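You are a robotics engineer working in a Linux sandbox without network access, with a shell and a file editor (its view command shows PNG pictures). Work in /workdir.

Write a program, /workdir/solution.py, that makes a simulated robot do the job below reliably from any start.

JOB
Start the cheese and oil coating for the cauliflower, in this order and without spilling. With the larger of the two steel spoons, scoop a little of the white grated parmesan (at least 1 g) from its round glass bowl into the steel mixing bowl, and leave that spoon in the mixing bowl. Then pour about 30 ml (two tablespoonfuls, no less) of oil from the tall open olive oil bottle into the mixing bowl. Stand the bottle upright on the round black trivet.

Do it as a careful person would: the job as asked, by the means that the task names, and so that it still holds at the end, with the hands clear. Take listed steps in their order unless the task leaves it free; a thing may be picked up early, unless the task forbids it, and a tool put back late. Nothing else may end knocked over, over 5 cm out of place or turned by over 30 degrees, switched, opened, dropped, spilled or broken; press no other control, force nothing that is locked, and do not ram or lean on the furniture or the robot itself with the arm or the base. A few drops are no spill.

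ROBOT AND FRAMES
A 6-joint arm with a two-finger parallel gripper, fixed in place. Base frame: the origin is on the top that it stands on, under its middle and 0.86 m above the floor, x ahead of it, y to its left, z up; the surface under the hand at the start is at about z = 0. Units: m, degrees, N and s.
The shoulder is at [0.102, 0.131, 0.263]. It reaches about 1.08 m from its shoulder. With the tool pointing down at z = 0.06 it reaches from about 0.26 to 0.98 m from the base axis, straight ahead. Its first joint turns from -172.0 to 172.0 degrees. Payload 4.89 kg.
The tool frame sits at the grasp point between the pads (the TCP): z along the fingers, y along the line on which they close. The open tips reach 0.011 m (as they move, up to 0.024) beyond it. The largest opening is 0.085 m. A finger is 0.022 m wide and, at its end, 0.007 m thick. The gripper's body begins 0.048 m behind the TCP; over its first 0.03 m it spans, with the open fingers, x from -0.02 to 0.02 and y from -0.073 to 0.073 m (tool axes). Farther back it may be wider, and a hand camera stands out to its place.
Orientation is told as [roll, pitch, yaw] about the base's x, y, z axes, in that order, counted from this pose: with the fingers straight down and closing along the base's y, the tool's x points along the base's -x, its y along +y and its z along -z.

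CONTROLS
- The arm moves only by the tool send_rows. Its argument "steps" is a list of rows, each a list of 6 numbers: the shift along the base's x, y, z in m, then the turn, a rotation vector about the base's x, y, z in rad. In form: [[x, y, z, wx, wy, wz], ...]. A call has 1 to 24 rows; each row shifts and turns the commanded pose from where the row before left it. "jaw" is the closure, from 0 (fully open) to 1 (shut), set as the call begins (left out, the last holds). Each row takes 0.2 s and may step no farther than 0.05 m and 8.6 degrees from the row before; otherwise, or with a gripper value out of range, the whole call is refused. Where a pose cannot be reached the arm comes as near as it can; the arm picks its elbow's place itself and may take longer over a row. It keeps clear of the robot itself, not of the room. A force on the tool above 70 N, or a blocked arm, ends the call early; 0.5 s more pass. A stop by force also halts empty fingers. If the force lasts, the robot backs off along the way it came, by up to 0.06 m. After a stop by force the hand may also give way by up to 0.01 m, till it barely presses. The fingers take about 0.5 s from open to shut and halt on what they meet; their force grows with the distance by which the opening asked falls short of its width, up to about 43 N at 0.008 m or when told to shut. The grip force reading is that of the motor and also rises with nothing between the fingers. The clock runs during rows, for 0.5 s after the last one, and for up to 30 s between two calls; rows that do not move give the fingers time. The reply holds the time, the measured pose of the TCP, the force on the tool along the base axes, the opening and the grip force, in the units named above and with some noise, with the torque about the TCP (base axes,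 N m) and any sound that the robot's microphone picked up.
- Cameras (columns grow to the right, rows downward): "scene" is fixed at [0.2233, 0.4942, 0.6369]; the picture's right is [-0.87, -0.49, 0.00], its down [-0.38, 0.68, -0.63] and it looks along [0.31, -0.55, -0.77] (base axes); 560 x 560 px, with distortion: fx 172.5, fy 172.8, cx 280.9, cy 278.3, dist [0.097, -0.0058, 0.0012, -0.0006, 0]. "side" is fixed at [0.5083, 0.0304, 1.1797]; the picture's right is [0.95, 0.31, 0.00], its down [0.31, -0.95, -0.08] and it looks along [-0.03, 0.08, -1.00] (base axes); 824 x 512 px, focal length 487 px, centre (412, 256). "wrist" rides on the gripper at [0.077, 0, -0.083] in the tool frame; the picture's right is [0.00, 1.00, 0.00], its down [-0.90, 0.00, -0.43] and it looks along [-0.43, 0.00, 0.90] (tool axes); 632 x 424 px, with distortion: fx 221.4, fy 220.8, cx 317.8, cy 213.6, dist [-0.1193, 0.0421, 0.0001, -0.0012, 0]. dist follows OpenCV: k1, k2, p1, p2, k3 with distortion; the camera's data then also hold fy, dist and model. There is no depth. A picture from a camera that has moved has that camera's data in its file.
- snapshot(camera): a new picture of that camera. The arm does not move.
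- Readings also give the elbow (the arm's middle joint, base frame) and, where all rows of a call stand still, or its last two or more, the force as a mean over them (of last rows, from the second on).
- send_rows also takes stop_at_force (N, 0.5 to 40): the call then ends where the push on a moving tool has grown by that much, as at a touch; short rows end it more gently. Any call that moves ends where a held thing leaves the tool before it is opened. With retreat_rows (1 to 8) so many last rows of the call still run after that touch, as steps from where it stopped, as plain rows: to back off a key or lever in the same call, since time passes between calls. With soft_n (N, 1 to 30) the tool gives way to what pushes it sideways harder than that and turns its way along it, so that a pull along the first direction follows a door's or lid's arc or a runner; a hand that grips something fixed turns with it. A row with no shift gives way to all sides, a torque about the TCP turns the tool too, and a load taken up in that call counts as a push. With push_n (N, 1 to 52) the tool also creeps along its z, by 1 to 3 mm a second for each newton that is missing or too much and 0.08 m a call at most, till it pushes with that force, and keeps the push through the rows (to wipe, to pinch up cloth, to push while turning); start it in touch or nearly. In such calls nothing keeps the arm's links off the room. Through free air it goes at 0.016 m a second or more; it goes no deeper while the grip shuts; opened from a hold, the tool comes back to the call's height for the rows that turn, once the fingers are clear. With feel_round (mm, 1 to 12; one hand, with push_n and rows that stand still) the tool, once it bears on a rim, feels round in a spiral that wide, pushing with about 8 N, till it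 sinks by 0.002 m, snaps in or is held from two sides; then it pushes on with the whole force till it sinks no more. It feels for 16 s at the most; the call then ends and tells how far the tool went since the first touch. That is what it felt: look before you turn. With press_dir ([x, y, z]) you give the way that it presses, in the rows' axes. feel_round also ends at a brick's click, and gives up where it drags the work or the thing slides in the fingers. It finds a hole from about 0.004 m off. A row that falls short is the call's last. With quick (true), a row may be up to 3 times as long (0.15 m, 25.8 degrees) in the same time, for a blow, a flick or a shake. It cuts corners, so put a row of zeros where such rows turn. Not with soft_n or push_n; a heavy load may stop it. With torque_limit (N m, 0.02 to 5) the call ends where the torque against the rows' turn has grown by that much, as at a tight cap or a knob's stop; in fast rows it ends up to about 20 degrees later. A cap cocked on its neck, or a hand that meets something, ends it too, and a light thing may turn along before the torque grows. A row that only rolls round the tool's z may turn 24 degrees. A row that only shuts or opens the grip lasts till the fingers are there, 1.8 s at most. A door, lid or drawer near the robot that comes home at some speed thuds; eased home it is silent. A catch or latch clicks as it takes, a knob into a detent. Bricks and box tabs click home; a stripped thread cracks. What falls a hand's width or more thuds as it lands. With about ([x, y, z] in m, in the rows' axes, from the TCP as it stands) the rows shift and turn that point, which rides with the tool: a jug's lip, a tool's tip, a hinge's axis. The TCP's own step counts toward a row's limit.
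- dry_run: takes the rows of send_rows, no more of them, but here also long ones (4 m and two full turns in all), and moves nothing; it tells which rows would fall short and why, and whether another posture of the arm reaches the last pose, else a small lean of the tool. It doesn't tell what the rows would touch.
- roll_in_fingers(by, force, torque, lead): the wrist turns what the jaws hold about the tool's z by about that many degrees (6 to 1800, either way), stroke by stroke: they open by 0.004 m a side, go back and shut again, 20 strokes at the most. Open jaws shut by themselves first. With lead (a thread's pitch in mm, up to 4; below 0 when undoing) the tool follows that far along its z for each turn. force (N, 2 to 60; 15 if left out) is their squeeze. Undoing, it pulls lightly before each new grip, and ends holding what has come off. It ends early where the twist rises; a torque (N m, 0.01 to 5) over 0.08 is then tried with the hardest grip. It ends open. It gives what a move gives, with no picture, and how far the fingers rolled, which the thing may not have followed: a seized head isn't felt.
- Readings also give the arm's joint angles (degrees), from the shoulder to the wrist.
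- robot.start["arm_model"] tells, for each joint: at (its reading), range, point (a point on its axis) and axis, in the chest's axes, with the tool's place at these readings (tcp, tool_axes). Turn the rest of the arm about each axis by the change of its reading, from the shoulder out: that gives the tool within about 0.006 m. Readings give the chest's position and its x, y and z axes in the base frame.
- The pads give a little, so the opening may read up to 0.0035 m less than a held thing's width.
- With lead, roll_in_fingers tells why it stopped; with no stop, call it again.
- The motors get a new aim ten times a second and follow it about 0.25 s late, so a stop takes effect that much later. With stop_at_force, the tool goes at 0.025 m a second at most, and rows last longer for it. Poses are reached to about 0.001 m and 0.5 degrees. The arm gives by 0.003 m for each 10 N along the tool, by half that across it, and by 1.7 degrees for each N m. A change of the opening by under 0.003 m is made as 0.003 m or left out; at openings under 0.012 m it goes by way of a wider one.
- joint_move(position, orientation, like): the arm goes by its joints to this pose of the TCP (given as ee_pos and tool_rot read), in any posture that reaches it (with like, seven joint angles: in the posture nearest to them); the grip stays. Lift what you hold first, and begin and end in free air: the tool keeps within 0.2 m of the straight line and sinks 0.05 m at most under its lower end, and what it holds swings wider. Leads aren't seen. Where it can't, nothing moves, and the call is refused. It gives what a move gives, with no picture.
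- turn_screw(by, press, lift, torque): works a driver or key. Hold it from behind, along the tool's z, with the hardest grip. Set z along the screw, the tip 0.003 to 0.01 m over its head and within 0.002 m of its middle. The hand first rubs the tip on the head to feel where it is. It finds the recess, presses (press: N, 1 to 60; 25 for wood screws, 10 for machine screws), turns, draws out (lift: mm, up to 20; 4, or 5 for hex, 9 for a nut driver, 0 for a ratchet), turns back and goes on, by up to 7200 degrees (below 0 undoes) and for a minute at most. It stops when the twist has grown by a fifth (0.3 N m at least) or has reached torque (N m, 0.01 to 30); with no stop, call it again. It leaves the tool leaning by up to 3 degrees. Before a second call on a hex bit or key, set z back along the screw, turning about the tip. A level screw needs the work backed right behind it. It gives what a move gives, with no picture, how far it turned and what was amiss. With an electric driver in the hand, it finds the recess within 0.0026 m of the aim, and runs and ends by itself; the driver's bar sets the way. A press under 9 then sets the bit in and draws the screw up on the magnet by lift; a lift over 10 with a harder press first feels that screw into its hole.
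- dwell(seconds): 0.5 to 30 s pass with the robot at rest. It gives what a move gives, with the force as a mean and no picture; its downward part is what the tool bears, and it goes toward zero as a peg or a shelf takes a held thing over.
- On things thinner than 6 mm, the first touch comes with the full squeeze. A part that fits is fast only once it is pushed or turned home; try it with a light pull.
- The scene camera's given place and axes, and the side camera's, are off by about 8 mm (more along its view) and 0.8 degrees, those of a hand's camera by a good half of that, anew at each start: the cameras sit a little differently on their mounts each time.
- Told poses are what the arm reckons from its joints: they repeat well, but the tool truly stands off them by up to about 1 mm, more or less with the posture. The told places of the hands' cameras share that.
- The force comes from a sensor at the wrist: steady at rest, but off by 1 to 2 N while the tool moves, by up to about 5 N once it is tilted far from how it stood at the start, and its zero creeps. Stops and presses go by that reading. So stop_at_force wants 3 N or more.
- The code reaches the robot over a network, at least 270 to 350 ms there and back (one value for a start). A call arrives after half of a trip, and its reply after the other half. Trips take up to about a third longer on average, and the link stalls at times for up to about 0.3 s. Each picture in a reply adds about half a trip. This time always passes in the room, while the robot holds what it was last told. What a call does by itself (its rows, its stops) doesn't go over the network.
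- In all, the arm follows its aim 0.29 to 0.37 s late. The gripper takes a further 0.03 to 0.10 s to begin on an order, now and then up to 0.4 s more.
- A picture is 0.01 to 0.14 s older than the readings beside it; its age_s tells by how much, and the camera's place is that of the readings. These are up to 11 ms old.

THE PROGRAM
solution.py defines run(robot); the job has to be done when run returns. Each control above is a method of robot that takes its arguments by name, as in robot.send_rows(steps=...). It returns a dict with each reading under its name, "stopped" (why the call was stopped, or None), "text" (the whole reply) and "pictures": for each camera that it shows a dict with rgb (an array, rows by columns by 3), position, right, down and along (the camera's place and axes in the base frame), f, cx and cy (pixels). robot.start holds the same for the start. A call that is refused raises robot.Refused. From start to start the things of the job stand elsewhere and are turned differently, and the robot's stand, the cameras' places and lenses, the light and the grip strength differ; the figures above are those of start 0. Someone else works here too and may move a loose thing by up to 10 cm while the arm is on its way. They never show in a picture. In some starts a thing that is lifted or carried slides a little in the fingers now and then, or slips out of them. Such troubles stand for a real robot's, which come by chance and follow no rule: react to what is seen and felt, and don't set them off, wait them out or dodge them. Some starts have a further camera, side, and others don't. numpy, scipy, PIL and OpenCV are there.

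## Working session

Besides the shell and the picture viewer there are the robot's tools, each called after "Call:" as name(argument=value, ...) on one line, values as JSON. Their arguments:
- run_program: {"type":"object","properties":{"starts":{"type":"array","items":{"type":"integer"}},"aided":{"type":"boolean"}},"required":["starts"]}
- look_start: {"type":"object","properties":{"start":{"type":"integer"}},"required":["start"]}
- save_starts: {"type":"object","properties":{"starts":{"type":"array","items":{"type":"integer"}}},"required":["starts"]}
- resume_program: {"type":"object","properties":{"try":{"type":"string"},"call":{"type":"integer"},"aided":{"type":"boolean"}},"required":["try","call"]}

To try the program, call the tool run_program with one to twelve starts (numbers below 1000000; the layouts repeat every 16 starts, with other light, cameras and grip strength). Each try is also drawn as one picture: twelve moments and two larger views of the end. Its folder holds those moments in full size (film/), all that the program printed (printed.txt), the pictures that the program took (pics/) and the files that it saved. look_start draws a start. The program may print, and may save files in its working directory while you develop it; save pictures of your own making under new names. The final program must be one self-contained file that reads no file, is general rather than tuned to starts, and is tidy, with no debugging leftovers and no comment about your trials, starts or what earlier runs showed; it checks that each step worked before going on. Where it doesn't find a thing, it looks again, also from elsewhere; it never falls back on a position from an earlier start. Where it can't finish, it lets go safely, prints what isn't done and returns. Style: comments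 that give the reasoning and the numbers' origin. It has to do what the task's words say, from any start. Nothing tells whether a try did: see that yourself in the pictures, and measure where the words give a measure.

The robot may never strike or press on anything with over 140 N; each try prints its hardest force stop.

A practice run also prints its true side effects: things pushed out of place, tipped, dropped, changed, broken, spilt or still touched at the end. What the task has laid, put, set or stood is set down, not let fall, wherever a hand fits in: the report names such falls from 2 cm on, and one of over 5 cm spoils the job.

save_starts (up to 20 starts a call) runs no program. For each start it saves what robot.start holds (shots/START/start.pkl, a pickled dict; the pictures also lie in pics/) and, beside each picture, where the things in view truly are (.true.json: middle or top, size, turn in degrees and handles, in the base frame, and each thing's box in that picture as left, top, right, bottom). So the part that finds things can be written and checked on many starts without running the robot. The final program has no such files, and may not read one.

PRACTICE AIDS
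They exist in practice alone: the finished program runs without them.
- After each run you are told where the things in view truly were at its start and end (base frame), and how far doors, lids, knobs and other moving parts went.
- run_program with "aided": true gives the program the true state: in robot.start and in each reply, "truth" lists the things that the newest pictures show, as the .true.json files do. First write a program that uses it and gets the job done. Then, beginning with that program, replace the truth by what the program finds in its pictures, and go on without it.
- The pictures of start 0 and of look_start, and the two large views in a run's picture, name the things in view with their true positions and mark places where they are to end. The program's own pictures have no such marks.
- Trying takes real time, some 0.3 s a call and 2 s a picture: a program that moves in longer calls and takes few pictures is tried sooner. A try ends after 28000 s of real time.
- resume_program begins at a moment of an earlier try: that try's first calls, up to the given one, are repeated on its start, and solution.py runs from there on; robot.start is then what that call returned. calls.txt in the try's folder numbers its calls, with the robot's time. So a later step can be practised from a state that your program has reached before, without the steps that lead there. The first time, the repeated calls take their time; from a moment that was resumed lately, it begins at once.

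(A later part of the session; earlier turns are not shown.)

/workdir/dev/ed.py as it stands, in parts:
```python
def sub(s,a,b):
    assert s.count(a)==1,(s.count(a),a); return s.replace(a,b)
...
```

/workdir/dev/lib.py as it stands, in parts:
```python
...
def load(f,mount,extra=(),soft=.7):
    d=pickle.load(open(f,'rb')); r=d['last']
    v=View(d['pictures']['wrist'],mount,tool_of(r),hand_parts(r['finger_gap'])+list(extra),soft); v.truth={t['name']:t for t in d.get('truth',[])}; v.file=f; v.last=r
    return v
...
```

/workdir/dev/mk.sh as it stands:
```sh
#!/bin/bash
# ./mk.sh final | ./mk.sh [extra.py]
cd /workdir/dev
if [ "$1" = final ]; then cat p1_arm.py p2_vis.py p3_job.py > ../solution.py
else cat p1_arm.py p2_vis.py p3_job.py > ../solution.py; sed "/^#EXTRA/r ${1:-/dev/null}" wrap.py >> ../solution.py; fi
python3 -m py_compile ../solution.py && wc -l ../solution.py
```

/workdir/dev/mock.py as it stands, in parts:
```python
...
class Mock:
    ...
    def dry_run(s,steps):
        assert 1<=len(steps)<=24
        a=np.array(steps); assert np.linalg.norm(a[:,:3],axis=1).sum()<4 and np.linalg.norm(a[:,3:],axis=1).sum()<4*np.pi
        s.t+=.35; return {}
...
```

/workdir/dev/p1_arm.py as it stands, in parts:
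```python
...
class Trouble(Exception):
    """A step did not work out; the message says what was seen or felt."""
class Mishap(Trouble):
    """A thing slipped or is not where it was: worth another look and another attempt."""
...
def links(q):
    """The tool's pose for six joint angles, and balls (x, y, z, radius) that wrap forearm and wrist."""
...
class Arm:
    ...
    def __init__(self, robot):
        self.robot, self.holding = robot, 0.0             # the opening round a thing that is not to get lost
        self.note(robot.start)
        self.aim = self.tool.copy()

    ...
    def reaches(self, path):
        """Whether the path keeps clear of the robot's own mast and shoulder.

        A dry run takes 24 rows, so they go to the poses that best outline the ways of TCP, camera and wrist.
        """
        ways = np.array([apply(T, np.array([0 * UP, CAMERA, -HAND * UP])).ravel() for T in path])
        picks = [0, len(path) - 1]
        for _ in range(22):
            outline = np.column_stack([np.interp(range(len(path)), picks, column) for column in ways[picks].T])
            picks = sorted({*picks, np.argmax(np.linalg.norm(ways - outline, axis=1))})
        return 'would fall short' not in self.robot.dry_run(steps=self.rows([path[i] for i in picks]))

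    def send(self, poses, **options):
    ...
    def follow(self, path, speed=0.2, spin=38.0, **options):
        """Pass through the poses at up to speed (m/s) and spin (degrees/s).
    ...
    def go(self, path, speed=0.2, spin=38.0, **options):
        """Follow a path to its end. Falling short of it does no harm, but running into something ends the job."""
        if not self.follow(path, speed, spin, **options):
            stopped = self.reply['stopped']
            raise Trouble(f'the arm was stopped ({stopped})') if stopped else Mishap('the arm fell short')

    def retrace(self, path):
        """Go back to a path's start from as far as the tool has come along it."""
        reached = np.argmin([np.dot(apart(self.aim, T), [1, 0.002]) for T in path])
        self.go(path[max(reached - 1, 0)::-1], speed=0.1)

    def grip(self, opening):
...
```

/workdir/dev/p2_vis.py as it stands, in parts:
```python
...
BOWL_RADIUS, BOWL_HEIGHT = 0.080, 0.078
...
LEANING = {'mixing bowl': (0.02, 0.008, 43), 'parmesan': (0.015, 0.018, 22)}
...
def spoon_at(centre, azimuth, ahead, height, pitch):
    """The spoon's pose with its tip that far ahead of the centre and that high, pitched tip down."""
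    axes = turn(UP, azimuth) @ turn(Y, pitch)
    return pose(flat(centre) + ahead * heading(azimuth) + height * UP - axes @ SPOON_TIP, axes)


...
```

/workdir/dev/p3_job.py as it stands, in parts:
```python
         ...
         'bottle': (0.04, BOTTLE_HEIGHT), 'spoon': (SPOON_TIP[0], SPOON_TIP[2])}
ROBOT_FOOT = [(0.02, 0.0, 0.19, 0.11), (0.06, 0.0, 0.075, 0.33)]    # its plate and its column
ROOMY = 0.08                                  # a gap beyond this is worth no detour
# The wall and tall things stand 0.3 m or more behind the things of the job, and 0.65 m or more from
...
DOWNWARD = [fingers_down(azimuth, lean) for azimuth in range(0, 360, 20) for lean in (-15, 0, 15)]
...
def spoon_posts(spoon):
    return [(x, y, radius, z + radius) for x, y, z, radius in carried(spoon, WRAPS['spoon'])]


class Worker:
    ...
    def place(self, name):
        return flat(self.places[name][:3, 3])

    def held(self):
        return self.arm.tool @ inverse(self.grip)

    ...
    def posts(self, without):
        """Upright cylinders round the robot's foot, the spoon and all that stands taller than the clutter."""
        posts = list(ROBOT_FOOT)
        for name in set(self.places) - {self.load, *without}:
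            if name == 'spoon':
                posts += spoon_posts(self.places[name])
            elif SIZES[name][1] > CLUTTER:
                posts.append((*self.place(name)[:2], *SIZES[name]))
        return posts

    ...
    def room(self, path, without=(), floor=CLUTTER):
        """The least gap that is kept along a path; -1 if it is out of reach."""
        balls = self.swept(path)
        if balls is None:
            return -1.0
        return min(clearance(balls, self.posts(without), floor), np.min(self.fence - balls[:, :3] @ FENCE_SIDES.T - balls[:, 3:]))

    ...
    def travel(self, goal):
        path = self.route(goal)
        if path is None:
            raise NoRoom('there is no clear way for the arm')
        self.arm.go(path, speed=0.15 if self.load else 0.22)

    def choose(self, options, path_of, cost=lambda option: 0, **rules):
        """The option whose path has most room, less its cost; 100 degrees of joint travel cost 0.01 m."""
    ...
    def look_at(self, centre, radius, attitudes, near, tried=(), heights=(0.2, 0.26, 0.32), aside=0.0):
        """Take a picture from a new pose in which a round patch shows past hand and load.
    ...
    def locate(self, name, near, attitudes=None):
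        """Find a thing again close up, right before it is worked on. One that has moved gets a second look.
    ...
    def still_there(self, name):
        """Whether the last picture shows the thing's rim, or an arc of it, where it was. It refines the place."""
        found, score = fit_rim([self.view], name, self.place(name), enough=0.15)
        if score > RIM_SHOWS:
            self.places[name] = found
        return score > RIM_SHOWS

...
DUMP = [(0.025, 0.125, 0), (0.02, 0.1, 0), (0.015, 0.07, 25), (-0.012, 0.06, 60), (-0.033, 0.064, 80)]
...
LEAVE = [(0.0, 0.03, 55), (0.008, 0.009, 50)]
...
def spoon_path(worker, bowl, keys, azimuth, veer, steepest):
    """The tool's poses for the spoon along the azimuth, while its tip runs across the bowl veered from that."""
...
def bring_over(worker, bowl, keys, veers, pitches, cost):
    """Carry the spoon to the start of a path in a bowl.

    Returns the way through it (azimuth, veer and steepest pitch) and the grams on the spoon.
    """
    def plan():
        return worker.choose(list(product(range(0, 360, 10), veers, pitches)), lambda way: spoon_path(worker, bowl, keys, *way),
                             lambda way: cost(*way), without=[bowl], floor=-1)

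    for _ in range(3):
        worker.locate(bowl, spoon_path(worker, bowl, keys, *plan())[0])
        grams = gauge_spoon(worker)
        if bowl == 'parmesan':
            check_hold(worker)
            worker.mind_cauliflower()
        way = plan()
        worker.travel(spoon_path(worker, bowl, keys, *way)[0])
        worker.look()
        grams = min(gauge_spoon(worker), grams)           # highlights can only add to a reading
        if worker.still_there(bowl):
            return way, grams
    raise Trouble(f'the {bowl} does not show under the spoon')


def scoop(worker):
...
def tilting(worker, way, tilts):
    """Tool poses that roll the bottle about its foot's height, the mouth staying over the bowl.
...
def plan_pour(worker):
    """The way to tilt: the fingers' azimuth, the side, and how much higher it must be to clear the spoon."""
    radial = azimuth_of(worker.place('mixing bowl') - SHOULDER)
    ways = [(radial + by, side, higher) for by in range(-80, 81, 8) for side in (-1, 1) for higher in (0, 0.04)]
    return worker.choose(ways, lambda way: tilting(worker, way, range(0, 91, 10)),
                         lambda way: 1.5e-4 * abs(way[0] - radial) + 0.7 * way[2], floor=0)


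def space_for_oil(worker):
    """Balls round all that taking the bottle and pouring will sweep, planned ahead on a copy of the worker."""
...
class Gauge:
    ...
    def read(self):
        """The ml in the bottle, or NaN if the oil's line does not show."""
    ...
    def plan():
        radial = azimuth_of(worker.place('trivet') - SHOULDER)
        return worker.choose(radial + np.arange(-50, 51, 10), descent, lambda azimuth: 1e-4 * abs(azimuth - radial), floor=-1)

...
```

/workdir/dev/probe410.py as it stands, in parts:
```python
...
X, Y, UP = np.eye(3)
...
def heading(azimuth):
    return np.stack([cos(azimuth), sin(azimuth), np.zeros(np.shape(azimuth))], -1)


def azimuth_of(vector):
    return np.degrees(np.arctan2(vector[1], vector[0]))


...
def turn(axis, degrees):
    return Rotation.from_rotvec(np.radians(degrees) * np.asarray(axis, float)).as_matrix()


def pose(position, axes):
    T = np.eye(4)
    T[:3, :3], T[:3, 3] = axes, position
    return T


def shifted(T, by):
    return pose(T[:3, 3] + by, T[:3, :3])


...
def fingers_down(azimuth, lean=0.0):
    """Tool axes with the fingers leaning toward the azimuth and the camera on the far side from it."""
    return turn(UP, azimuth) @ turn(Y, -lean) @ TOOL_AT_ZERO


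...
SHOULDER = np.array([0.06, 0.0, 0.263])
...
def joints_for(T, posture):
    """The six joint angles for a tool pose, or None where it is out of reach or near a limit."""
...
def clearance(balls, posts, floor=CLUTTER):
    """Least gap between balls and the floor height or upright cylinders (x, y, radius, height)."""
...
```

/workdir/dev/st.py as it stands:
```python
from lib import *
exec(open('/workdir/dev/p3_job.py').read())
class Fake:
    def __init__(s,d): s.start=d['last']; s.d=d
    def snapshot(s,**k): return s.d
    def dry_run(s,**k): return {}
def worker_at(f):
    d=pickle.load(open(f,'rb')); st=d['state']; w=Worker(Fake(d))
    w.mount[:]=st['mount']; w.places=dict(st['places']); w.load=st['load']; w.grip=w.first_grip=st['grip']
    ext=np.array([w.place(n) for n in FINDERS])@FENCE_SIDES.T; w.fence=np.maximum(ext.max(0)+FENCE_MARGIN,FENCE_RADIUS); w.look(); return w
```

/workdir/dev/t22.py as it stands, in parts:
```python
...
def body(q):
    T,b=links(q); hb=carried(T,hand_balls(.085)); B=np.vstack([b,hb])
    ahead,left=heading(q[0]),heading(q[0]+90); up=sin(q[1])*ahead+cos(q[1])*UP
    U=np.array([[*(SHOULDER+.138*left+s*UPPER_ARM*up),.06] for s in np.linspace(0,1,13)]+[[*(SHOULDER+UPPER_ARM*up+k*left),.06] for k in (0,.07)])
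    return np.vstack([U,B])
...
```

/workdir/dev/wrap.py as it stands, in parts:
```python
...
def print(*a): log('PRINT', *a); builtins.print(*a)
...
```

View /tmp/a.png

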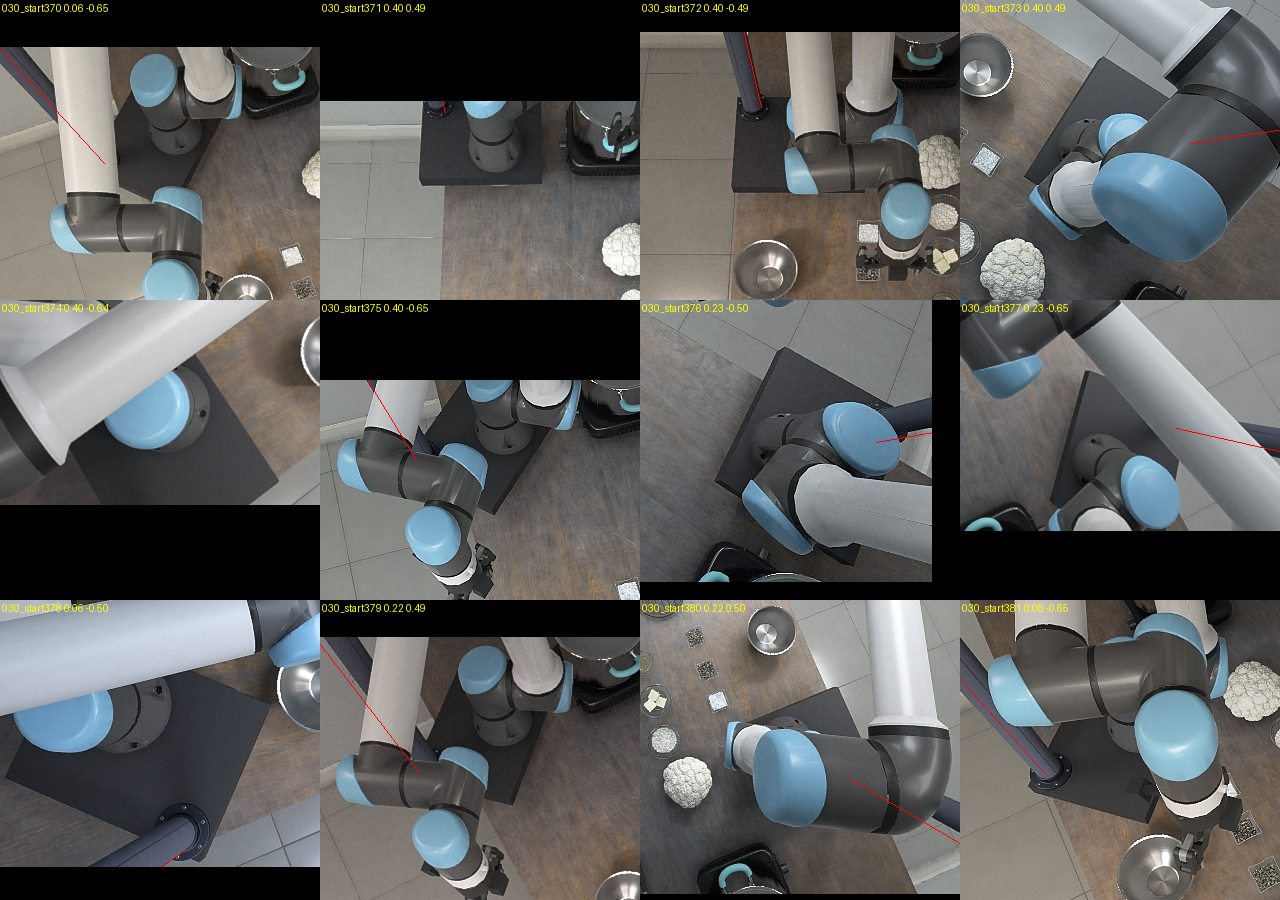

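```bash
cd /workdir; cp dev/p1_arm.py /tmp/p1.py; python3 - <<'E'
import json,numpy as np,sys
sys.path.insert(0,'/tmp')
from p1 import *
def proj(c,P):
    d=np.array(P)-c['position']; return np.array([c['cx']+c['f']*(d@c['right'])/(d@c['along']), c['cy']+c['f']*(d@c['down'])/(d@c['along'])])
obs=[]
for r,px in (('030_start378',(184,230)),('030_start381',(1050-960,771-600)),('030_start372',(753-640,107)),('030_start371',(438-320,110))):
    c=json.load(open('runs/%s/pics/000_side.json'%r)); o=proj(c,[0,-0.05,0.03])-[160,150]; obs.append((c,o+px))
obs.append((json.load(open('runs/037_start410/pics/000_side.json')),np.array([379,86])))
s=least_squares(lambda P: np.concatenate([proj(c,P)-p for c,p in obs]),[-0.12,-0.16,0.04]); print(s.x,s.fun.round(1))
c=obs[0][0]; print('px per m', c['f']/((s.x-c['position'])@c['along']))
m=s.x
for name,q,ok in (('stay',[-115.6,-15.74,152.96,131.6,78.2,63],1),('up2',[-115.6135,-19.745,151.0363,125.7,78.2,63],0),('out5',[-108.1635,-5.9894,146.8659,136.8756,77.6173,70.6364],0),('x+3',[-109.3098,-14.6138,152.8176,133.9527,77.6998,69.4661],1),('x-3',[-121.6363,-16.0847,152.7072,129.8196,78.8918,56.9356],0)):
    b=links(np.array(q))[1]; d=np.hypot(b[:,0]-m[0],b[:,1]-m[1])-b[:,3]; print(name,ok,d.round(3))
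E
ls dev/t1*.py | tr '\n' ' '; head -50 dev/t117.py
```

```text
[-0.0862734  -0.16757358  0.10103472] [ 3.3  3.5  2.9 -1.7  2.   0.9 -1.1 -2.4  3.9 -0.1]
px per m 626.0913973864648
stay 1 [0.069 0.105 0.155 0.022 0.085 0.163 0.145 0.142 0.152 0.162 0.17 ]
up2 0 [0.073 0.113 0.169 0.022 0.085 0.163 0.145 0.142 0.152 0.162 0.17 ]
out5 0 [0.045 0.065 0.103 0.012 0.097 0.172 0.174 0.187 0.197 0.205 0.213]
x+3 1 [0.073 0.105 0.151 0.028 0.102 0.18  0.167 0.167 0.178 0.187 0.196]
x-3 0 [0.064 0.103 0.156 0.019 0.068 0.144 0.123 0.119 0.129 0.137 0.145]
dev/t1.py dev/t10.py dev/t100.py dev/t101.py dev/t102.py dev/t103.py dev/t104.py dev/t105.py dev/t106.py dev/t107.py dev/t108.py dev/t109.py dev/t11.py dev/t110.py dev/t111.py dev/t112.py dev/t113.py dev/t114.py dev/t115.py dev/t116.py dev/t117.py dev/t118.py dev/t119.py dev/t12.py dev/t120.py dev/t121.py dev/t122.py dev/t123.py dev/t124.py dev/t13.py dev/t14.py dev/t15.py dev/t16.py dev/t17.py dev/t18.py dev/t19.py from st import *
seen=set()
for d in files('030_start*')+files('031_start*'):
    n=int(d[-3:])%16
    if n in seen: continue
    seen.add(n)
    w=worker_at(sorted(glob.glob(d+'/v*pick_spoon*'))[0]); sp=w.places['spoon']; w.homes['spoon']=sp
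    w.grip=w.first_grip=spoon_grip(END_HOLD,-25); w.arm.gap=.011
    T=shifted(sp@w.grip,.09*UP); w.arm.aim=w.arm.tool=T
    log=[]
    w.arm.follow=lambda path,*a,**k:(setattr(w.arm,'aim',path[-1]),True)[1]; w.arm.grip=lambda o:None
    ch=w.choose
    def choose(options,path_of,*a,**k):
        ok=[o for o in options if w.room(path_of(o),**k)>-.01]
        o=ch(options,path_of,*a,**k); log.append((o,round(float(w.room(path_of(o),**k)),3),len(ok),'lowest link %.3f'%min((links(joints_for(T,w.arm.posture))[1][:,2]-.05).min() for T in path_of(o)))); return o
    w.choose=choose
    try: lay_spoon(w); print(n,log)
    except Trouble as e: print(n,'FAIL',e,log)
```

```bash
cd /workdir; python3 - <<'E'
import numpy as np,sys,glob,re,collections
sys.path.insert(0,'/tmp')
from p1 import *
rows=[]
for f in sorted(glob.glob('runs/02[79]_start*/log.txt')+glob.glob('runs/03[01]_start*/log.txt')):
    best={}
    for l in open(f):
        m=re.match(r'#\d+ (\w+) .* q=\[([^\]]*)\]',l)
        if m:
            q=np.delete(np.array(m.group(2).split(','),float),2)
            g=clearance(links(q)[1],[(-.086,-.168,.035,1.0)],-1)
            if g<.05: best[m.group(1)]=min(best.get(m.group(1),1),round(float(g),3))
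    n=int(f.split('start')[1][:3])
    if best: print(n%16,n,best)
E
cat dev/st.py | head -60
```

```text
0 336 {'travel': 0.047, 'grip': 0.047}
1 337 {'travel': -0.017, 'grip': 0.04}
2 338 {'travel': 0.047, 'grip': 0.047}
3 339 {'travel': 0.047, 'grip': 0.047}
4 340 {'travel': 0.047, 'grip': 0.047}
5 341 {'travel': 0.047, 'grip': 0.047}
6 342 {'travel': 0.047, 'grip': 0.047}
7 343 {'travel': 0.047, 'grip': 0.047}
8 344 {'travel': 0.047, 'grip': 0.047}
9 345 {'travel': 0.047, 'grip': 0.047}
10 346 {'travel': 0.005, 'grip': 0.047}
11 347 {'travel': 0.047, 'grip': 0.047}
6 358 {'travel': 0.047, 'grip': 0.047}
7 359 {'travel': 0.047, 'grip': 0.047}
8 360 {'travel': 0.047, 'grip': 0.047}
9 361 {'travel': 0.047, 'grip': 0.047}
10 362 {'travel': 0.016, 'grip': 0.047, 'tip_out': 0.041}
11 363 {'travel': 0.047, 'grip': 0.047}
12 364 {'travel': 0.047, 'grip': 0.047}
13 365 {'travel': -0.009, 'grip': 0.041}
14 366 {'travel': 0.047, 'grip': 0.047}
15 367 {'travel': 0.047, 'grip': 0.047}
0 368 {'travel': 0.047, 'grip': 0.047}
1 369 {'travel': 0.023, 'grip': 0.028, 'tip_out': 0.043}
2 370 {'travel': 0.047, 'grip': 0.047}
3 371 {'travel': 0.047, 'grip': 0.047}
4 372 {'travel': 0.047, 'grip': 0.047}
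5 373 {'travel': 0.047, 'grip': 0.047}
6 374 {'travel': 0.047, 'grip': 0.047}
7 375 {'travel': 0.047, 'grip': 0.047}
8 376 {'travel': 0.047, 'grip': 0.047}
9 377 {'travel': 0.047, 'grip': 0.047}
10 378 {'travel': -0.009, 'grip': 0.028}
11 379 {'travel': 0.047, 'grip': 0.047}
12 380 {'travel': 0.047, 'grip': 0.047}
13 381 {'travel': -0.014, 'grip': -0.009}
14 382 {'survey': 0.048, 'travel': 0.047, 'grip': 0.047}
15 383 {'travel': 0.047, 'grip': 0.047}
0 384 {'travel': 0.047, 'grip': 0.047}
1 385 {'travel': 0.001, 'grip': 0.047}
2 386 {'travel': 0.047, 'grip': 0.047}
3 387 {'travel': 0.047, 'grip': 0.047}
4 388 {'travel': 0.047, 'grip': 0.047}
5 389 {'travel': 0.047, 'grip': 0.047}
6 390 {'travel': 0.047, 'grip': 0.047}
7 391 {'travel': 0.047, 'grip': 0.047}
8 392 {'travel': 0.047, 'grip': 0.047}
9 393 {'travel': 0.047, 'grip': 0.047}
from lib import *
exec(open('/workdir/dev/p3_job.py').read())
class Fake:
    def __init__(s,d): s.start=d['last']; s.d=d
    def snapshot(s,**k): return s.d
    def dry_run(s,**k): return {}
def worker_at(f):
    d=pickle.load(open(f,'rb')); st=d['state']; w=Worker(Fake(d))
    w.mount[:]=st['mount']; w.places=dict(st['places']); w.load=st['load']; w.grip=w.first_grip=st['grip']
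    ext=np.array([w.place(n) for n in FINDERS])@FENCE_SIDES.T; w.fence=np.maximum(ext.max(0)+FENCE_MARGIN,FENCE_RADIUS); w.look(); return w
```

```bash
cd /workdir/dev; cp p1_arm.py p1_arm_v14.py; cp p3_job.py p3_job_v14.py; cat ed.py; PYTHONPATH=. python3 - <<'E'
from ed import *
s=open('p1_arm.py').read()
s=sub(s,"""        self.robot, self.holding = robot, 0.0             # the opening round a thing that is not to get lost
""","""        self.robot, self.holding = robot, 0.0             # the opening round a thing that is not to get lost
        self.refusals = 0                                 # dry runs in a row that fell short
""")
s=sub(s,"""        \"\"\"Whether the path keeps clear of the robot's own mast and shoulder.
""","""        \"\"\"Whether the robot finds that the path keeps clear of its own body.
""")
s=sub(s,"""        return 'would fall short' not in self.robot.dry_run(steps=self.rows([path[i] for i in picks]))
""","""        refused = 'would fall short' in self.robot.dry_run(steps=self.rows([path[i] for i in picks]))
        self.refusals = self.refusals + 1 if refused else 0
        if self.refusals > 120:               # three ways each to 40 poses
            raise Trouble('the arm finds no way from where it is')
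        return not refused
""")
s=sub(s,"""        \"\"\"Follow a path to its end. Falling short of it does no harm, but running into something ends the job.\"\"\"
        if not self.follow(path, speed, spin, **options):
            stopped = self.reply['stopped']
            raise Trouble(f'the arm was stopped ({stopped})') if stopped else Mishap('the arm fell short')
""","""        \"\"\"Follow a path to its end. Falling short of it does no harm, but running into something ends the job.\"\"\"
        start = self.aim
        if self.follow(path, speed, spin, **options):
            return
        if self.reply['stopped']:
            raise Trouble(f"the arm was stopped ({self.reply['stopped']})")
        if "robot's body" in self.reply['text']:          # so close to it, hardly any other way is open
            self.retrace([start, *path])
        raise Mishap('the arm fell short')
""")
open('p1_arm.py','w').write(s)
s=open('p3_job.py').read()
s=sub(s,"""ROBOT_FOOT = [(0.02, 0.0, 0.19, 0.11), (0.06, 0.0, 0.075, 0.33)]    # its plate and its column
""","""# The robot's own plate, column and mast, as upright cylinders (x, y, radius, height).
ROBOT_BODY = [(0.02, 0.0, 0.19, 0.11), (0.06, 0.0, 0.075, 0.33), (-0.086, -0.168, 0.03, 1.0)]
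""")
s=sub(s,"round the robot's foot, the spoon","round the robot's body, the spoon")
s=sub(s,"list(ROBOT_FOOT)","list(ROBOT_BODY)")
s=sub(s,"""    Returns the way through it (azimuth, veer and steepest pitch) and the grams on the spoon.
""","""    Returns the way through it (azimuth, veer and steepest pitch) and the grams on the spoon.
    If the spoon slides on the way, the hand's path shifts with it, so that is checked again on arrival.
""")
s=sub(s,"""    for _ in range(3):
        worker.locate(bowl, spoon_path(worker, bowl, keys, *plan())[0])""","""    for _ in range(4):
        worker.locate(bowl, spoon_path(worker, bowl, keys, *plan())[0])""")
s=sub(s,"""        if worker.still_there(bowl):
            return way, grams
    raise Trouble(f'the {bowl} does not show under the spoon')""","""        if worker.still_there(bowl):
            path = spoon_path(worker, bowl, keys, *way)
            if worker.room(path, without=[bowl], floor=-1) > -0.02 and worker.arm.reaches(path):
                return way, grams
    raise Trouble(f'the spoon does not get over the {bowl}')""")
open('p3_job.py','w').write(s)
E
grep -n "ROBOT_FOOT" *.py | grep -v "_v[0-9]" | head; ./mk.sh
```

```text
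def sub(s,a,b):
    assert s.count(a)==1,(s.count(a),a); return s.replace(a,b)
def cut(s,a,b,new=''):
    assert s.count(a)==1,(s.count(a),a)
    i=s.index(a); j=s.index(b,i) if b else len(s); return s[:i]+new+s[j:]
1971 ../solution.py
```

```bash
cd /workdir/dev; head -20 lib.py; cat > t130.py <<'E'
from st import *
import time
for d in ['027_start337','027_start346','029_start362','029_start365','029_start369','030_start378','030_start381','031_start385']:
    fs=sorted(glob.glob('/workdir/runs/'+d+'/v*locate-bring_over*'))
    w=worker_at(fs[-1]); out=[]
    def go(path,*a,**k):
        T=path[-1]; w.arm.aim=w.arm.tool=T; q=joints_for(T,w.arm.posture); w.arm.joints=q
        out.append('%.3f'%min(clearance(links(joints_for(T,w.arm.posture))[1],ROBOT_BODY[2:],-1) for T in path)); return True
    w.arm.go=go; w.look=lambda: w.view
    t=time.time()
    try:
        later=space_for_oil(w)
        def cost(az,_,steep):
            sp=spoon_at(w.place('mixing bowl'),az,*LEANING['mixing bowl']); return .5*max(.05-clearance(later,spoon_posts(sp),floor=-1),0)-steep/500
        opts=list(product(range(0,360,10),(0,),(80,68,60)))
        pf=lambda way: spoon_path(w,'mixing bowl',DUMP+LEAVE,*way)
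        ok=[o for o in opts if w.room(pf(o),without=['mixing bowl'],floor=-1)>-.01]
        way=w.choose(opts,pf,lambda way: cost(*way),without=['mixing bowl'],floor=-1)
        near=pf(way)[0]
        out.append(('way',way,len(ok),round(w.room(pf(way),without=['mixing bowl'],floor=-1),3)))
        w.look_at(w.place('mixing bowl')+BOWL_HEIGHT*UP,BOWL_RADIUS,[turn(UP,by)@near[:3,:3] for by in range(-60,61,15)],near)
        w.travel(near); go(pf(way)); sp=w.held(); w.places['spoon']=sp; w.load=None; w.arm.gap=.024
        go([shifted(w.arm.aim,.02*UP-.06*w.arm.aim[:3,2])])
        w.look_at(w.place('mixing bowl')+BOWL_HEIGHT*UP,BOWL_RADIUS,DOWNWARD,w.arm.aim)
        radial=azimuth_of(w.place('bottle')-SHOULDER); w.arm.gap=.085
        w.travel(pose(.55*heading(radial)+.45*UP,fingers_down(radial)))
        w=worker_at(sorted(glob.glob('/workdir/runs/'+d+'/v*locate-come_to_pour*'))[0]); w.arm.go=go; w.look=lambda: w.view
        p=plan_pour(w); near=tilting(w,p,[0])[0]
        w.look_at(w.place('mixing bowl')+BOWL_HEIGHT*UP,BOWL_RADIUS,[turn(UP,by)@near[:3,:3] for by in range(-60,61,15)],near)
        w.travel(near); go(tilting(w,p,range(0,91,10)))
        print(d,w.place('mixing bowl').round(2),out,'%.0fs'%(time.time()-t))
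    except Trouble as e: print(d,'FAIL',e,out)
E
timeout 500 python3 t130.py
```

```text
import pickle,glob,sys,time,warnings,os
warnings.filterwarnings('ignore')
exec(open('/workdir/dev/p1_arm.py').read()+open('/workdir/dev/p2_vis.py').read())
np.set_printoptions(precision=4, suppress=True, linewidth=200)
sys.path.insert(0,'/workdir/dev'); from mos import mosaic
def tool_of(r): return pose(r['ee_pos'],Rotation.from_euler('xyz', r['tool_rot'], degrees=True).as_matrix() @ TOOL_AT_ZERO)
def load(f,mount,extra=(),soft=.7):
    d=pickle.load(open(f,'rb')); r=d['last']
    v=View(d['pictures']['wrist'],mount,tool_of(r),hand_parts(r['finger_gap'])+list(extra),soft); v.truth={t['name']:t for t in d.get('truth',[])}; v.file=f; v.last=r
    return v
def views(d,tag,mount): return [load(f,mount) for f in sorted(glob.glob(d+'/v*_'+tag+'.pkl'))]
def truth(vs):
    t={}
    for v in vs: t.update(v.truth)
    return t
DIRS=sorted(glob.glob('/workdir/runs/01[23]_start*'))
def mount_of(d):
    f=d+'/mount.npy'
    if not os.path.exists(f):
        m=np.eye(4); calibrate(views(d,'survey',m),m); np.save(f,m)
027_start337 [ 0.21 -0.3   0.  ] [('way', (340, 0, 80), 33, np.float64(0.01)), '0.016', '0.010', '0.010', '0.169', '0.044', '0.044', '0.226', '0.100', '0.100'] 2s
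027_start346 [ 0.22 -0.29  0.  ] [('way', (10, 0, 80), 25, np.float64(0.014)), '0.030', '0.015', '0.014', '0.194', '0.079', '0.079', '0.240', '0.137', '0.137'] 1s
029_start362 [ 0.22 -0.29  0.  ] [('way', (350, 0, 80), 34, np.float64(0.014)), '0.048', '0.006', '0.014', '0.183', '0.114', '0.114', '0.232', '0.137', '0.137'] 2s
029_start365 [ 0.21 -0.31  0.  ] [('way', (50, 0, 68), 39, np.float64(0.037)), '0.047', '0.048', '0.047', '0.146', '0.049', '0.049', '0.296', '0.100', '0.100'] 2s
029_start369 [ 0.21 -0.3   0.  ] [('way', (50, 0, 80), 37, np.float64(0.035)), '0.108', '0.036', '0.035', '0.120', '0.031', '0.031', '0.217', '0.103', '0.103'] 2s
030_start378 [ 0.22 -0.29  0.  ] [('way', (350, 0, 80), 37, np.float64(0.013)), '0.032', '0.013', '0.013', '0.164', '0.115', '0.114', '0.231', '0.137', '0.137'] 2s
030_start381 [ 0.21 -0.31  0.  ] [('way', (340, 0, 80), 40, np.float64(0.007)), '0.012', '0.007', '0.007', '0.176', '0.018', '0.024', '0.296', '0.103', '0.103'] 2s
031_start385 [ 0.21 -0.3   0.  ] [('way', (10, 0, 80), 30, np.float64(0.014)), '0.080', '0.017', '0.014', '0.192', '0.075', '0.075', '0.215', '0.106', '0.106'] 1s
```

Call:
run_program(starts=[410,381,385])

```text
start 410: the program ran to its end; ended at 712 s after 378 calls; force stops 0; side effects: none; picture: runs/039_start410/film.png
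truly, at the start (base frame, m): spoon middle [0.451, -0.52, 0.009], turned 20.0 degrees; parmesan bowl middle [0.377, 0.103, 0.022], turned -45.0 degrees; small mixing bowl middle [0.216, -0.286, 0.039], turned 167.0 degrees; olive oil bottle middle [0.637, -0.677, 0.144], turned 61.0 degrees; trivet middle [0.601, -0.332, 0.009], turned -45.0 degrees; butter pat middle [0.47, 0.031, 0.022]; butter bowl middle [0.459, 0.008, 0.021], turned -45.0 degrees; butter pat middle [0.472, -0.002, 0.016]; butter pat middle [0.442, 0.008, 0.011]; glass oil cup middle [0.551, -0.086, 0.022], turned -45.0 degrees; cauliflower middle [0.262, 0.198, 0.052], turned -45.0 degrees; oven glove middle [0.573, 0.235, 0.014], turned -43.0 degrees; pepper dish middle [0.344, -0.149, 0.012], turned -45.0 degrees; salt dish middle [0.269, -0.071, 0.012], turned -46.0 degrees; seasoning dish middle [0.424, -0.238, 0.012], turned -46.0 degrees; garlic dish middle [0.645, -0.184, 0.012], turned -47.0 degrees
truly, at the end (base frame, m): spoon middle [0.189, -0.319, 0.057], turned 50.0 degrees; parmesan bowl middle [0.377, 0.103, 0.022], turned -45.0 degrees; small mixing bowl middle [0.216, -0.286, 0.039], turned 167.0 degrees; olive oil bottle middle [0.604, -0.332, 0.162], turned 38.0 degrees; trivet middle [0.601, -0.332, 0.009], turned -45.0 degrees; garlic dish middle [0.645, -0.184, 0.012], turned -47.0 degrees; glass oil cup middle [0.551, -0.086, 0.022], turned -45.0 degrees; seasoning dish middle [0.424, -0.238, 0.012], turned -46.0 degrees; pepper dish middle [0.344, -0.149, 0.012], turned -45.0 degrees; butter pat middle [0.472, -0.002, 0.016]; butter bowl middle [0.459, 0.008, 0.021], turned -45.0 degrees; butter pat middle [0.442, 0.008, 0.011]; butter pat middle [0.47, 0.031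, 0.022]; salt dish middle [0.269, -0.071, 0.012], turned -46.0 degrees; teaspoon middle [0.675, -0.498, 0.007], turned -41.0 degrees; potted succulent middle [0.929, -0.083, 0.071], turned -45.0 degrees
truly, parts that move: dial turns from 0 (shut) to 355 (open) degrees: 0 at the start, 0 to 0 on the way, 0 at the end
Trying again: the fingers shut to 0 mm, which is not the spoon
Trying again: the spoon sits badly in the fingers
Trying again: the bottle has slid in the fingers
Trying again: the bottle has slid in the fingers
Done, with about 2.4 g of cheese and 37 ml of oil as the camera gauges them.

start 381: the program ran to its end; ended at 300 s after 162 calls; force stops 0; side effects: none; picture: runs/039_start381/film.png
truly, at the start (base frame, m): spoon middle [0.357, -0.52, 0.009], turned -136.0 degrees; parmesan bowl middle [0.386, 0.109, 0.022], turned -42.0 degrees; small mixing bowl middle [0.208, -0.311, 0.039], turned 166.0 degrees; olive oil bottle middle [0.751, -0.423, 0.144], turned -43.0 degrees; trivet middle [0.521, -0.364, 0.009], turned 49.0 degrees; seasoning dish middle [0.424, -0.238, 0.012], turned -46.0 degrees; pepper dish middle [0.344, -0.149, 0.012], turned -45.0 degrees
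truly, at the end (base frame, m): spoon middle [0.171, -0.29, 0.058], turned -27.0 degrees; parmesan bowl middle [0.386, 0.109, 0.022], turned -42.0 degrees; small mixing bowl middle [0.208, -0.311, 0.039], turned 166.0 degrees; olive oil bottle middle [0.525, -0.36, 0.162], turned -71.0 degrees; trivet middle [0.521, -0.364, 0.009], turned 49.0 degrees; seasoning dish middle [0.424, -0.238, 0.012], turned -46.0 degrees; pepper dish middle [0.344, -0.149, 0.012], turned -45.0 degrees; glass oil cup middle [0.551, -0.086, 0.022], turned -45.0 degrees; garlic dish middle [0.645, -0.184, 0.012], turned -47.0 degrees; butter pat middle [0.472, -0.002, 0.016]; butter bowl middle [0.459, 0.008, 0.021], turned -45.0 degrees; butter pat middle [0.442, 0.008, 0.011]; salt dish middle [0.269, -0.071, 0.012], turned -46.0 degrees; butter pat middle [0.47, 0.031, 0.022]; teaspoon middle [0.675, -0.498, 0.007], turned -41.0 degrees; lid middle [0.573, -0.643, 0.01], turned -45.0 degrees
truly, parts that move: dial turns from 0 (shut) to 355 (open) degrees: 0 at the start, 0 to 0 on the way, 0 at the end
Done, with about 2.3 g of cheese and 34 ml of oil as the camera gauges them.

start 385: the program ran to its end; ended at 426 s after 224 calls; force stops 0; side effects: none; picture: runs/039_start385/film.png
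truly, at the start (base frame, m): spoon middle [0.376, -0.484, 0.009], turned -54.0 degrees; parmesan bowl middle [0.377, 0.103, 0.022], turned -45.0 degrees; small mixing bowl middle [0.21, -0.305, 0.039], turned -33.0 degrees; olive oil bottle middle [0.659, -0.671, 0.144], turned -125.0 degrees; trivet middle [0.533, -0.329, 0.009], turned -46.0 degrees
truly, at the end (base frame, m): spoon middle [0.183, -0.338, 0.058], turned 45.0 degrees; parmesan bowl middle [0.377, 0.103, 0.022], turned -45.0 degrees; small mixing bowl middle [0.21, -0.305, 0.039], turned -33.0 degrees; olive oil bottle middle [0.535, -0.325, 0.162], turned -165.0 degrees; trivet middle [0.533, -0.329, 0.009], turned -46.0 degrees; seasoning dish middle [0.424, -0.238, 0.012], turned -46.0 degrees; glass oil cup middle [0.551, -0.086, 0.022], turned -45.0 degrees; pepper dish middle [0.344, -0.149, 0.012], turned -45.0 degrees; garlic dish middle [0.645, -0.184, 0.012], turned -47.0 degrees; butter pat middle [0.472, -0.002, 0.016]; butter bowl middle [0.459, 0.008, 0.021], turned -45.0 degrees; butter pat middle [0.442, 0.008, 0.011]; butter pat middle [0.47, 0.031, 0.022]; salt dish middle [0.269, -0.071, 0.012], turned -46.0 degrees; teaspoon middle [0.675, -0.498, 0.007], turned -41.0 degrees; lid middle [0.573, -0.643, 0.01], turned -45.0 degrees
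truly, parts that move: dial turns from 0 (shut) to 355 (open) degrees: 0 at the start, 0 to 0 on the way, 0 at the end
Trying again: the fingers shut to 0 mm, which is not the spoon
Done, with about 2.8 g of cheese and 39 ml of oil as the camera gauges them.
```

```bash
cd /workdir/runs; for s in 410 381 385; do grep -o "real=[0-9]*" 039_start$s/log.txt | tail -1; grep -c DRY 039_start$s/log.txt; done; for s in 410 385; do echo == $s; grep -n -B22 -A12 "fingers shut" 039_start$s/log.txt | cut -c1-200; done; uptime; ps aux --sort=-%cpu | head -4 | cut -c1-150
```

```text
real=2133
3
real=1015
6
real=1405
3
== 410
18-    find parmesan 0.39 [0.377  0.1039 0.    ] cpu 1.1
19-    find trivet 0.56 [ 0.6027 -0.3312  0.    ] cpu 0.6
20-    find bottle 1.06 [ 0.6374 -0.6766  0.    ] cpu 15.5
21-    find_cauliflower 0.75 [0.2645 0.1839 0.    ] cpu 0.1
22-#22 grip send_2 t=50.9 real=142 p=[0.1714, -0.4696, 0.4306] q=[-95, -10, 0, 105, 105, 85, -24] F=[1.18, 0.24, 0.57] gap=0.0241  
23-#24 travel send_12 t=55.1 real=152 p=[0.5259, -0.4642, 0.2199] q=[-55, 34, 0, 75, 95, 93, -14] F=[-0.2, -1.8, -0.6] gap=0.0241  
24-#25 snap ['search_spoon', 'add_cheese']
25-    lying_spoons 1.06 [ 0.4515 -0.5181  0.    ] cpu 1.6
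26-    lying_spoons 0.41 [ 0.5376 -0.5519  0.    ] cpu 1.6
27-    lying_spoons 0.77 [ 0.4511 -0.5187  0.    ] cpu 3.0
28-    lying_spoons 0.39 [ 0.5891 -0.2285  0.    ] cpu 3.0
29-#27 travel send_16 t=66.2 real=176 p=[0.3989, -0.407, 0.1394] q=[-58, 21, 0, 116, 140, 105, 81] F=[0.6, -0.7, -0.1] gap=0.0241  
30-#28 snap ['search_spoon', 'add_cheese']
31-#30 travel send_8 t=70.1 real=183 p=[0.4423, -0.6495, 0.099] q=[-74, 46, 0, 77, 122, 75, 85] F=[0.1, 0.5, 0.2] gap=0.0241  
32-#31 snap ['search_spoon', 'add_cheese']
33-    spoon_in_space 0.36 [ 0.4526 -0.5187  0.    ] cpu 2.0
34-    choose (0, 0) room 0.154
35-#34 travel send_5 t=75.5 real=197 p=[0.4401, -0.5235, 0.1137] q=[-67, 33, 0, 98, 132, 86, 92] F=[0.8, -0.7, 0.1] gap=0.0241  
36-#35 snap ['grasp_spoon', '<genexpr>']
37-    fit_spoon 0.46 [ 0.4521 -0.5207  0.    ] cpu 0.1
38-#36 grasp_spoon send_21 t=81.3 real=209 p=[0.4399, -0.5256, 0.0263] q=[-67, 42, 0, 99, 142, 86, 92] F=[0.2, 0.2, -0.1] gap=0.0241  
39-#37 grip send_2 t=83.0 real=213 p=[0.4399, -0.5256, 0.0262] q=[-67, 42, 0, 99, 142, 86, 92] F=[0.14, 0.25, 0.12] gap=0.0  
40:PRINT Trying again: the fingers shut to 0 mm, which is not the spoon
41-#38 still_holds send_5 t=85.0 real=218 p=[0.4399, -0.5256, 0.0263] q=[-67, 42, 0, 99, 142, 86, 92] F=[0.11, 0.3, 0.09] gap=0.0  
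42-#39 grip send_2 t=87.1 real=223 p=[0.4399, -0.5256, 0.0263] q=[-67, 42, 0, 99, 142, 86, 92] F=[0.12, 0.31, 0.06] gap=0.0241  
43-#40 add_cheese send_11 t=90.3 real=231 p=[0.4398, -0.5251, 0.1606] q=[-67, 29, 0, 96, 126, 86, 92] F=[0.6, 0.4, 0.0] gap=0.0241  
44-#42 travel send_4 t=92.8 real=236 p=[0.4034, -0.5366, 0.2203] q=[-75, 23, 0, 96, 118, 75, 84] F=[0.6, 0.3, 0.0] gap=0.0241  
45-#43 snap ['search_spoon', 'add_cheese']
46-    lying_spoons 0.92 [ 0.501  -0.5287  0.    ] cpu 1.5
47-    lying_spoons 0.58 [ 0.6097 -0.6903  0.    ] cpu 1.5
48-    lying_spoons 0.92 [ 0.501  -0.5287  0.    ] cpu 1.5
49-    lying_spoons 0.58 [ 0.6097 -0.6903  0.    ] cpu 1.5
50-#45 travel send_7 t=99.5 real=261 p=[0.4448, -0.4186, 0.1405] q=[-54, 25, 0, 109, 136, 105, 85] F=[0.2, -0.4, -0.6] gap=0.0241  
51-#46 snap ['search_spoon', 'add_cheese']
52-#48 travel send_8 t=103.5 real=274 p=[0.4952, -0.6586, 0.0998] q=[-70, 50, 0, 69, 119, 75, 88] F=[0.6, 0.5, -0.3] gap=0.0241  
== 385
19-    find parmesan 0.34 [0.3786 0.1033 0.    ] cpu 1.2
20-    find trivet 0.52 [ 0.5347 -0.3297  0.    ] cpu 0.6
21-    find bottle 1.05 [ 0.6601 -0.6716  0.    ] cpu 15.4
22-    find_cauliflower 0.71 [0.2636 0.1833 0.    ] cpu 0.1
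23-#23 grip send_2 t=54.3 real=149 p=[0.171, -0.4699, 0.4298] q=[-95, -10, 0, 105, 105, 84, -25] F=[-0.62, 1.0, 0.15] gap=0.0239  
24-#25 travel send_10 t=57.9 real=158 p=[0.4471, -0.4411, 0.2973] q=[-61, 14, 0, 96, 110, 90, -2] F=[-0.5, 1.0, 0.0] gap=0.0239  
25-#26 snap ['search_spoon', 'add_cheese']
26-    lying_spoons 0.93 [ 0.3781 -0.4857  0.    ] cpu 1.6
27-    lying_spoons 0.63 [ 0.6559 -0.7224  0.    ] cpu 1.6
28-    lying_spoons 0.77 [ 0.3777 -0.4856  0.    ] cpu 3.0
29-    lying_spoons 0.39 [ 0.6661 -0.4859  0.    ] cpu 3.0
30-#28 travel send_21 t=68.9 real=181 p=[0.4451, -0.3831, 0.1399] q=[-55, 25, 0, 103, 117, 98, 145] F=[0.2, -0.4, 0.5] gap=0.0239  
31-#29 snap ['search_spoon', 'add_cheese']
32-#31 travel send_9 t=72.9 real=188 p=[0.2418, -0.5483, 0.1167] q=[-85, 26, 0, 109, 136, 90, 154] F=[-0.4, 1.2, 0.8] gap=0.0239  
33-#32 snap ['search_spoon', 'add_cheese']
34-    spoon_in_space 0.28 [ 0.3745 -0.4859  0.    ] cpu 2.0
35-    choose (0, 0) room 0.192
36-#35 travel send_6 t=78.5 real=202 p=[0.3666, -0.4741, 0.1137] q=[-71, 24, 0, 115, 143, 89, 161] F=[-0.9, 0.4, -0.2] gap=0.0239  
37-#36 snap ['grasp_spoon', '<genexpr>']
38-    fit_spoon 0.44 [ 0.3749 -0.4842  0.    ] cpu 0.1
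39-#37 grasp_spoon send_21 t=84.4 real=214 p=[0.3669, -0.4727, 0.0267] q=[-71, 35, 0, 116, 155, 89, 163] F=[-0.8, 0.8, 0.7] gap=0.0239  
40-#38 grip send_2 t=85.9 real=219 p=[0.3668, -0.4727, 0.0268] q=[-71, 35, 0, 116, 155, 89, 163] F=[-0.61, 0.81, 0.54] gap=0.0  
41:PRINT Trying again: the fingers shut to 0 mm, which is not the spoon
42-#39 still_holds send_5 t=87.9 real=224 p=[0.3669, -0.4727, 0.0268] q=[-71, 35, 0, 116, 155, 89, 163] F=[-0.6, 0.81, 0.52] gap=0.0  
43-#40 grip send_2 t=89.5 real=228 p=[0.3669, -0.4727, 0.0268] q=[-71, 35, 0, 116, 155, 89, 163] F=[-0.6, 0.79, 0.53] gap=0.0239  
44-#41 add_cheese send_11 t=92.7 real=238 p=[0.3668, -0.4726, 0.1602] q=[-71, 19, 0, 113, 136, 89, 163] F=[-0.5, 0.5, -0.2] gap=0.0239  
45-#43 travel send_17 t=97.8 real=253 p=[0.368, -0.4624, 0.2026] q=[-70, 14, 0, 114, 136, 90, 52] F=[-0.4, 0.8, 0.4] gap=0.0239  
46-#44 travel send_17 t=102.2 real=264 p=[0.3668, -0.4499, 0.2424] q=[-69, 8, 0, 116, 135, 91, -58] F=[-0.7, 0.0, 0.3] gap=0.0239  
47-#45 travel send_17 t=106.5 real=274 p=[0.3653, -0.4337, 0.2806] q=[-68, 2, 0, 117, 135, 92, -168] F=[-0.3, 0.9, 0.6] gap=0.0239  
48-#46 snap ['search_spoon', 'add_cheese']
49-    lying_spoons 0.92 [ 0.3495 -0.5699  0.    ] cpu 1.5
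50-    lying_spoons 0.51 [ 0.6521 -0.4843  0.    ] cpu 1.5
51-    lying_spoons 0.92 [ 0.3495 -0.5699  0.    ] cpu 1.5
52-    lying_spoons 0.51 [ 0.6521 -0.4843  0.    ] cpu 1.5
53-#48 travel send_17 t=115.3 real=300 p=[0.3908, -0.4662, 0.2424] q=[-66, 13, 0, 107, 126, 94, -60] F=[-0.1, 0.6, 0.6] gap=0.0239  
 12:31:43 up 20:13,  0 users,  load average: 0.09, 0.07, 0.05
USER       PID %CPU %MEM    VSZ   RSS TTY      STAT START   TIME COMMAND
root         1  0.3  0.3  67280 15088 ?        S<Ll Dec24   3:58 /process_api --firecracker-init --addr 0.0.0.0:2024 --max-ws-buffer-size 32768 --bloc
root     17976  0.2  0.0      0     0 ?        I    11:34   0:07 [kdamond.0]
```

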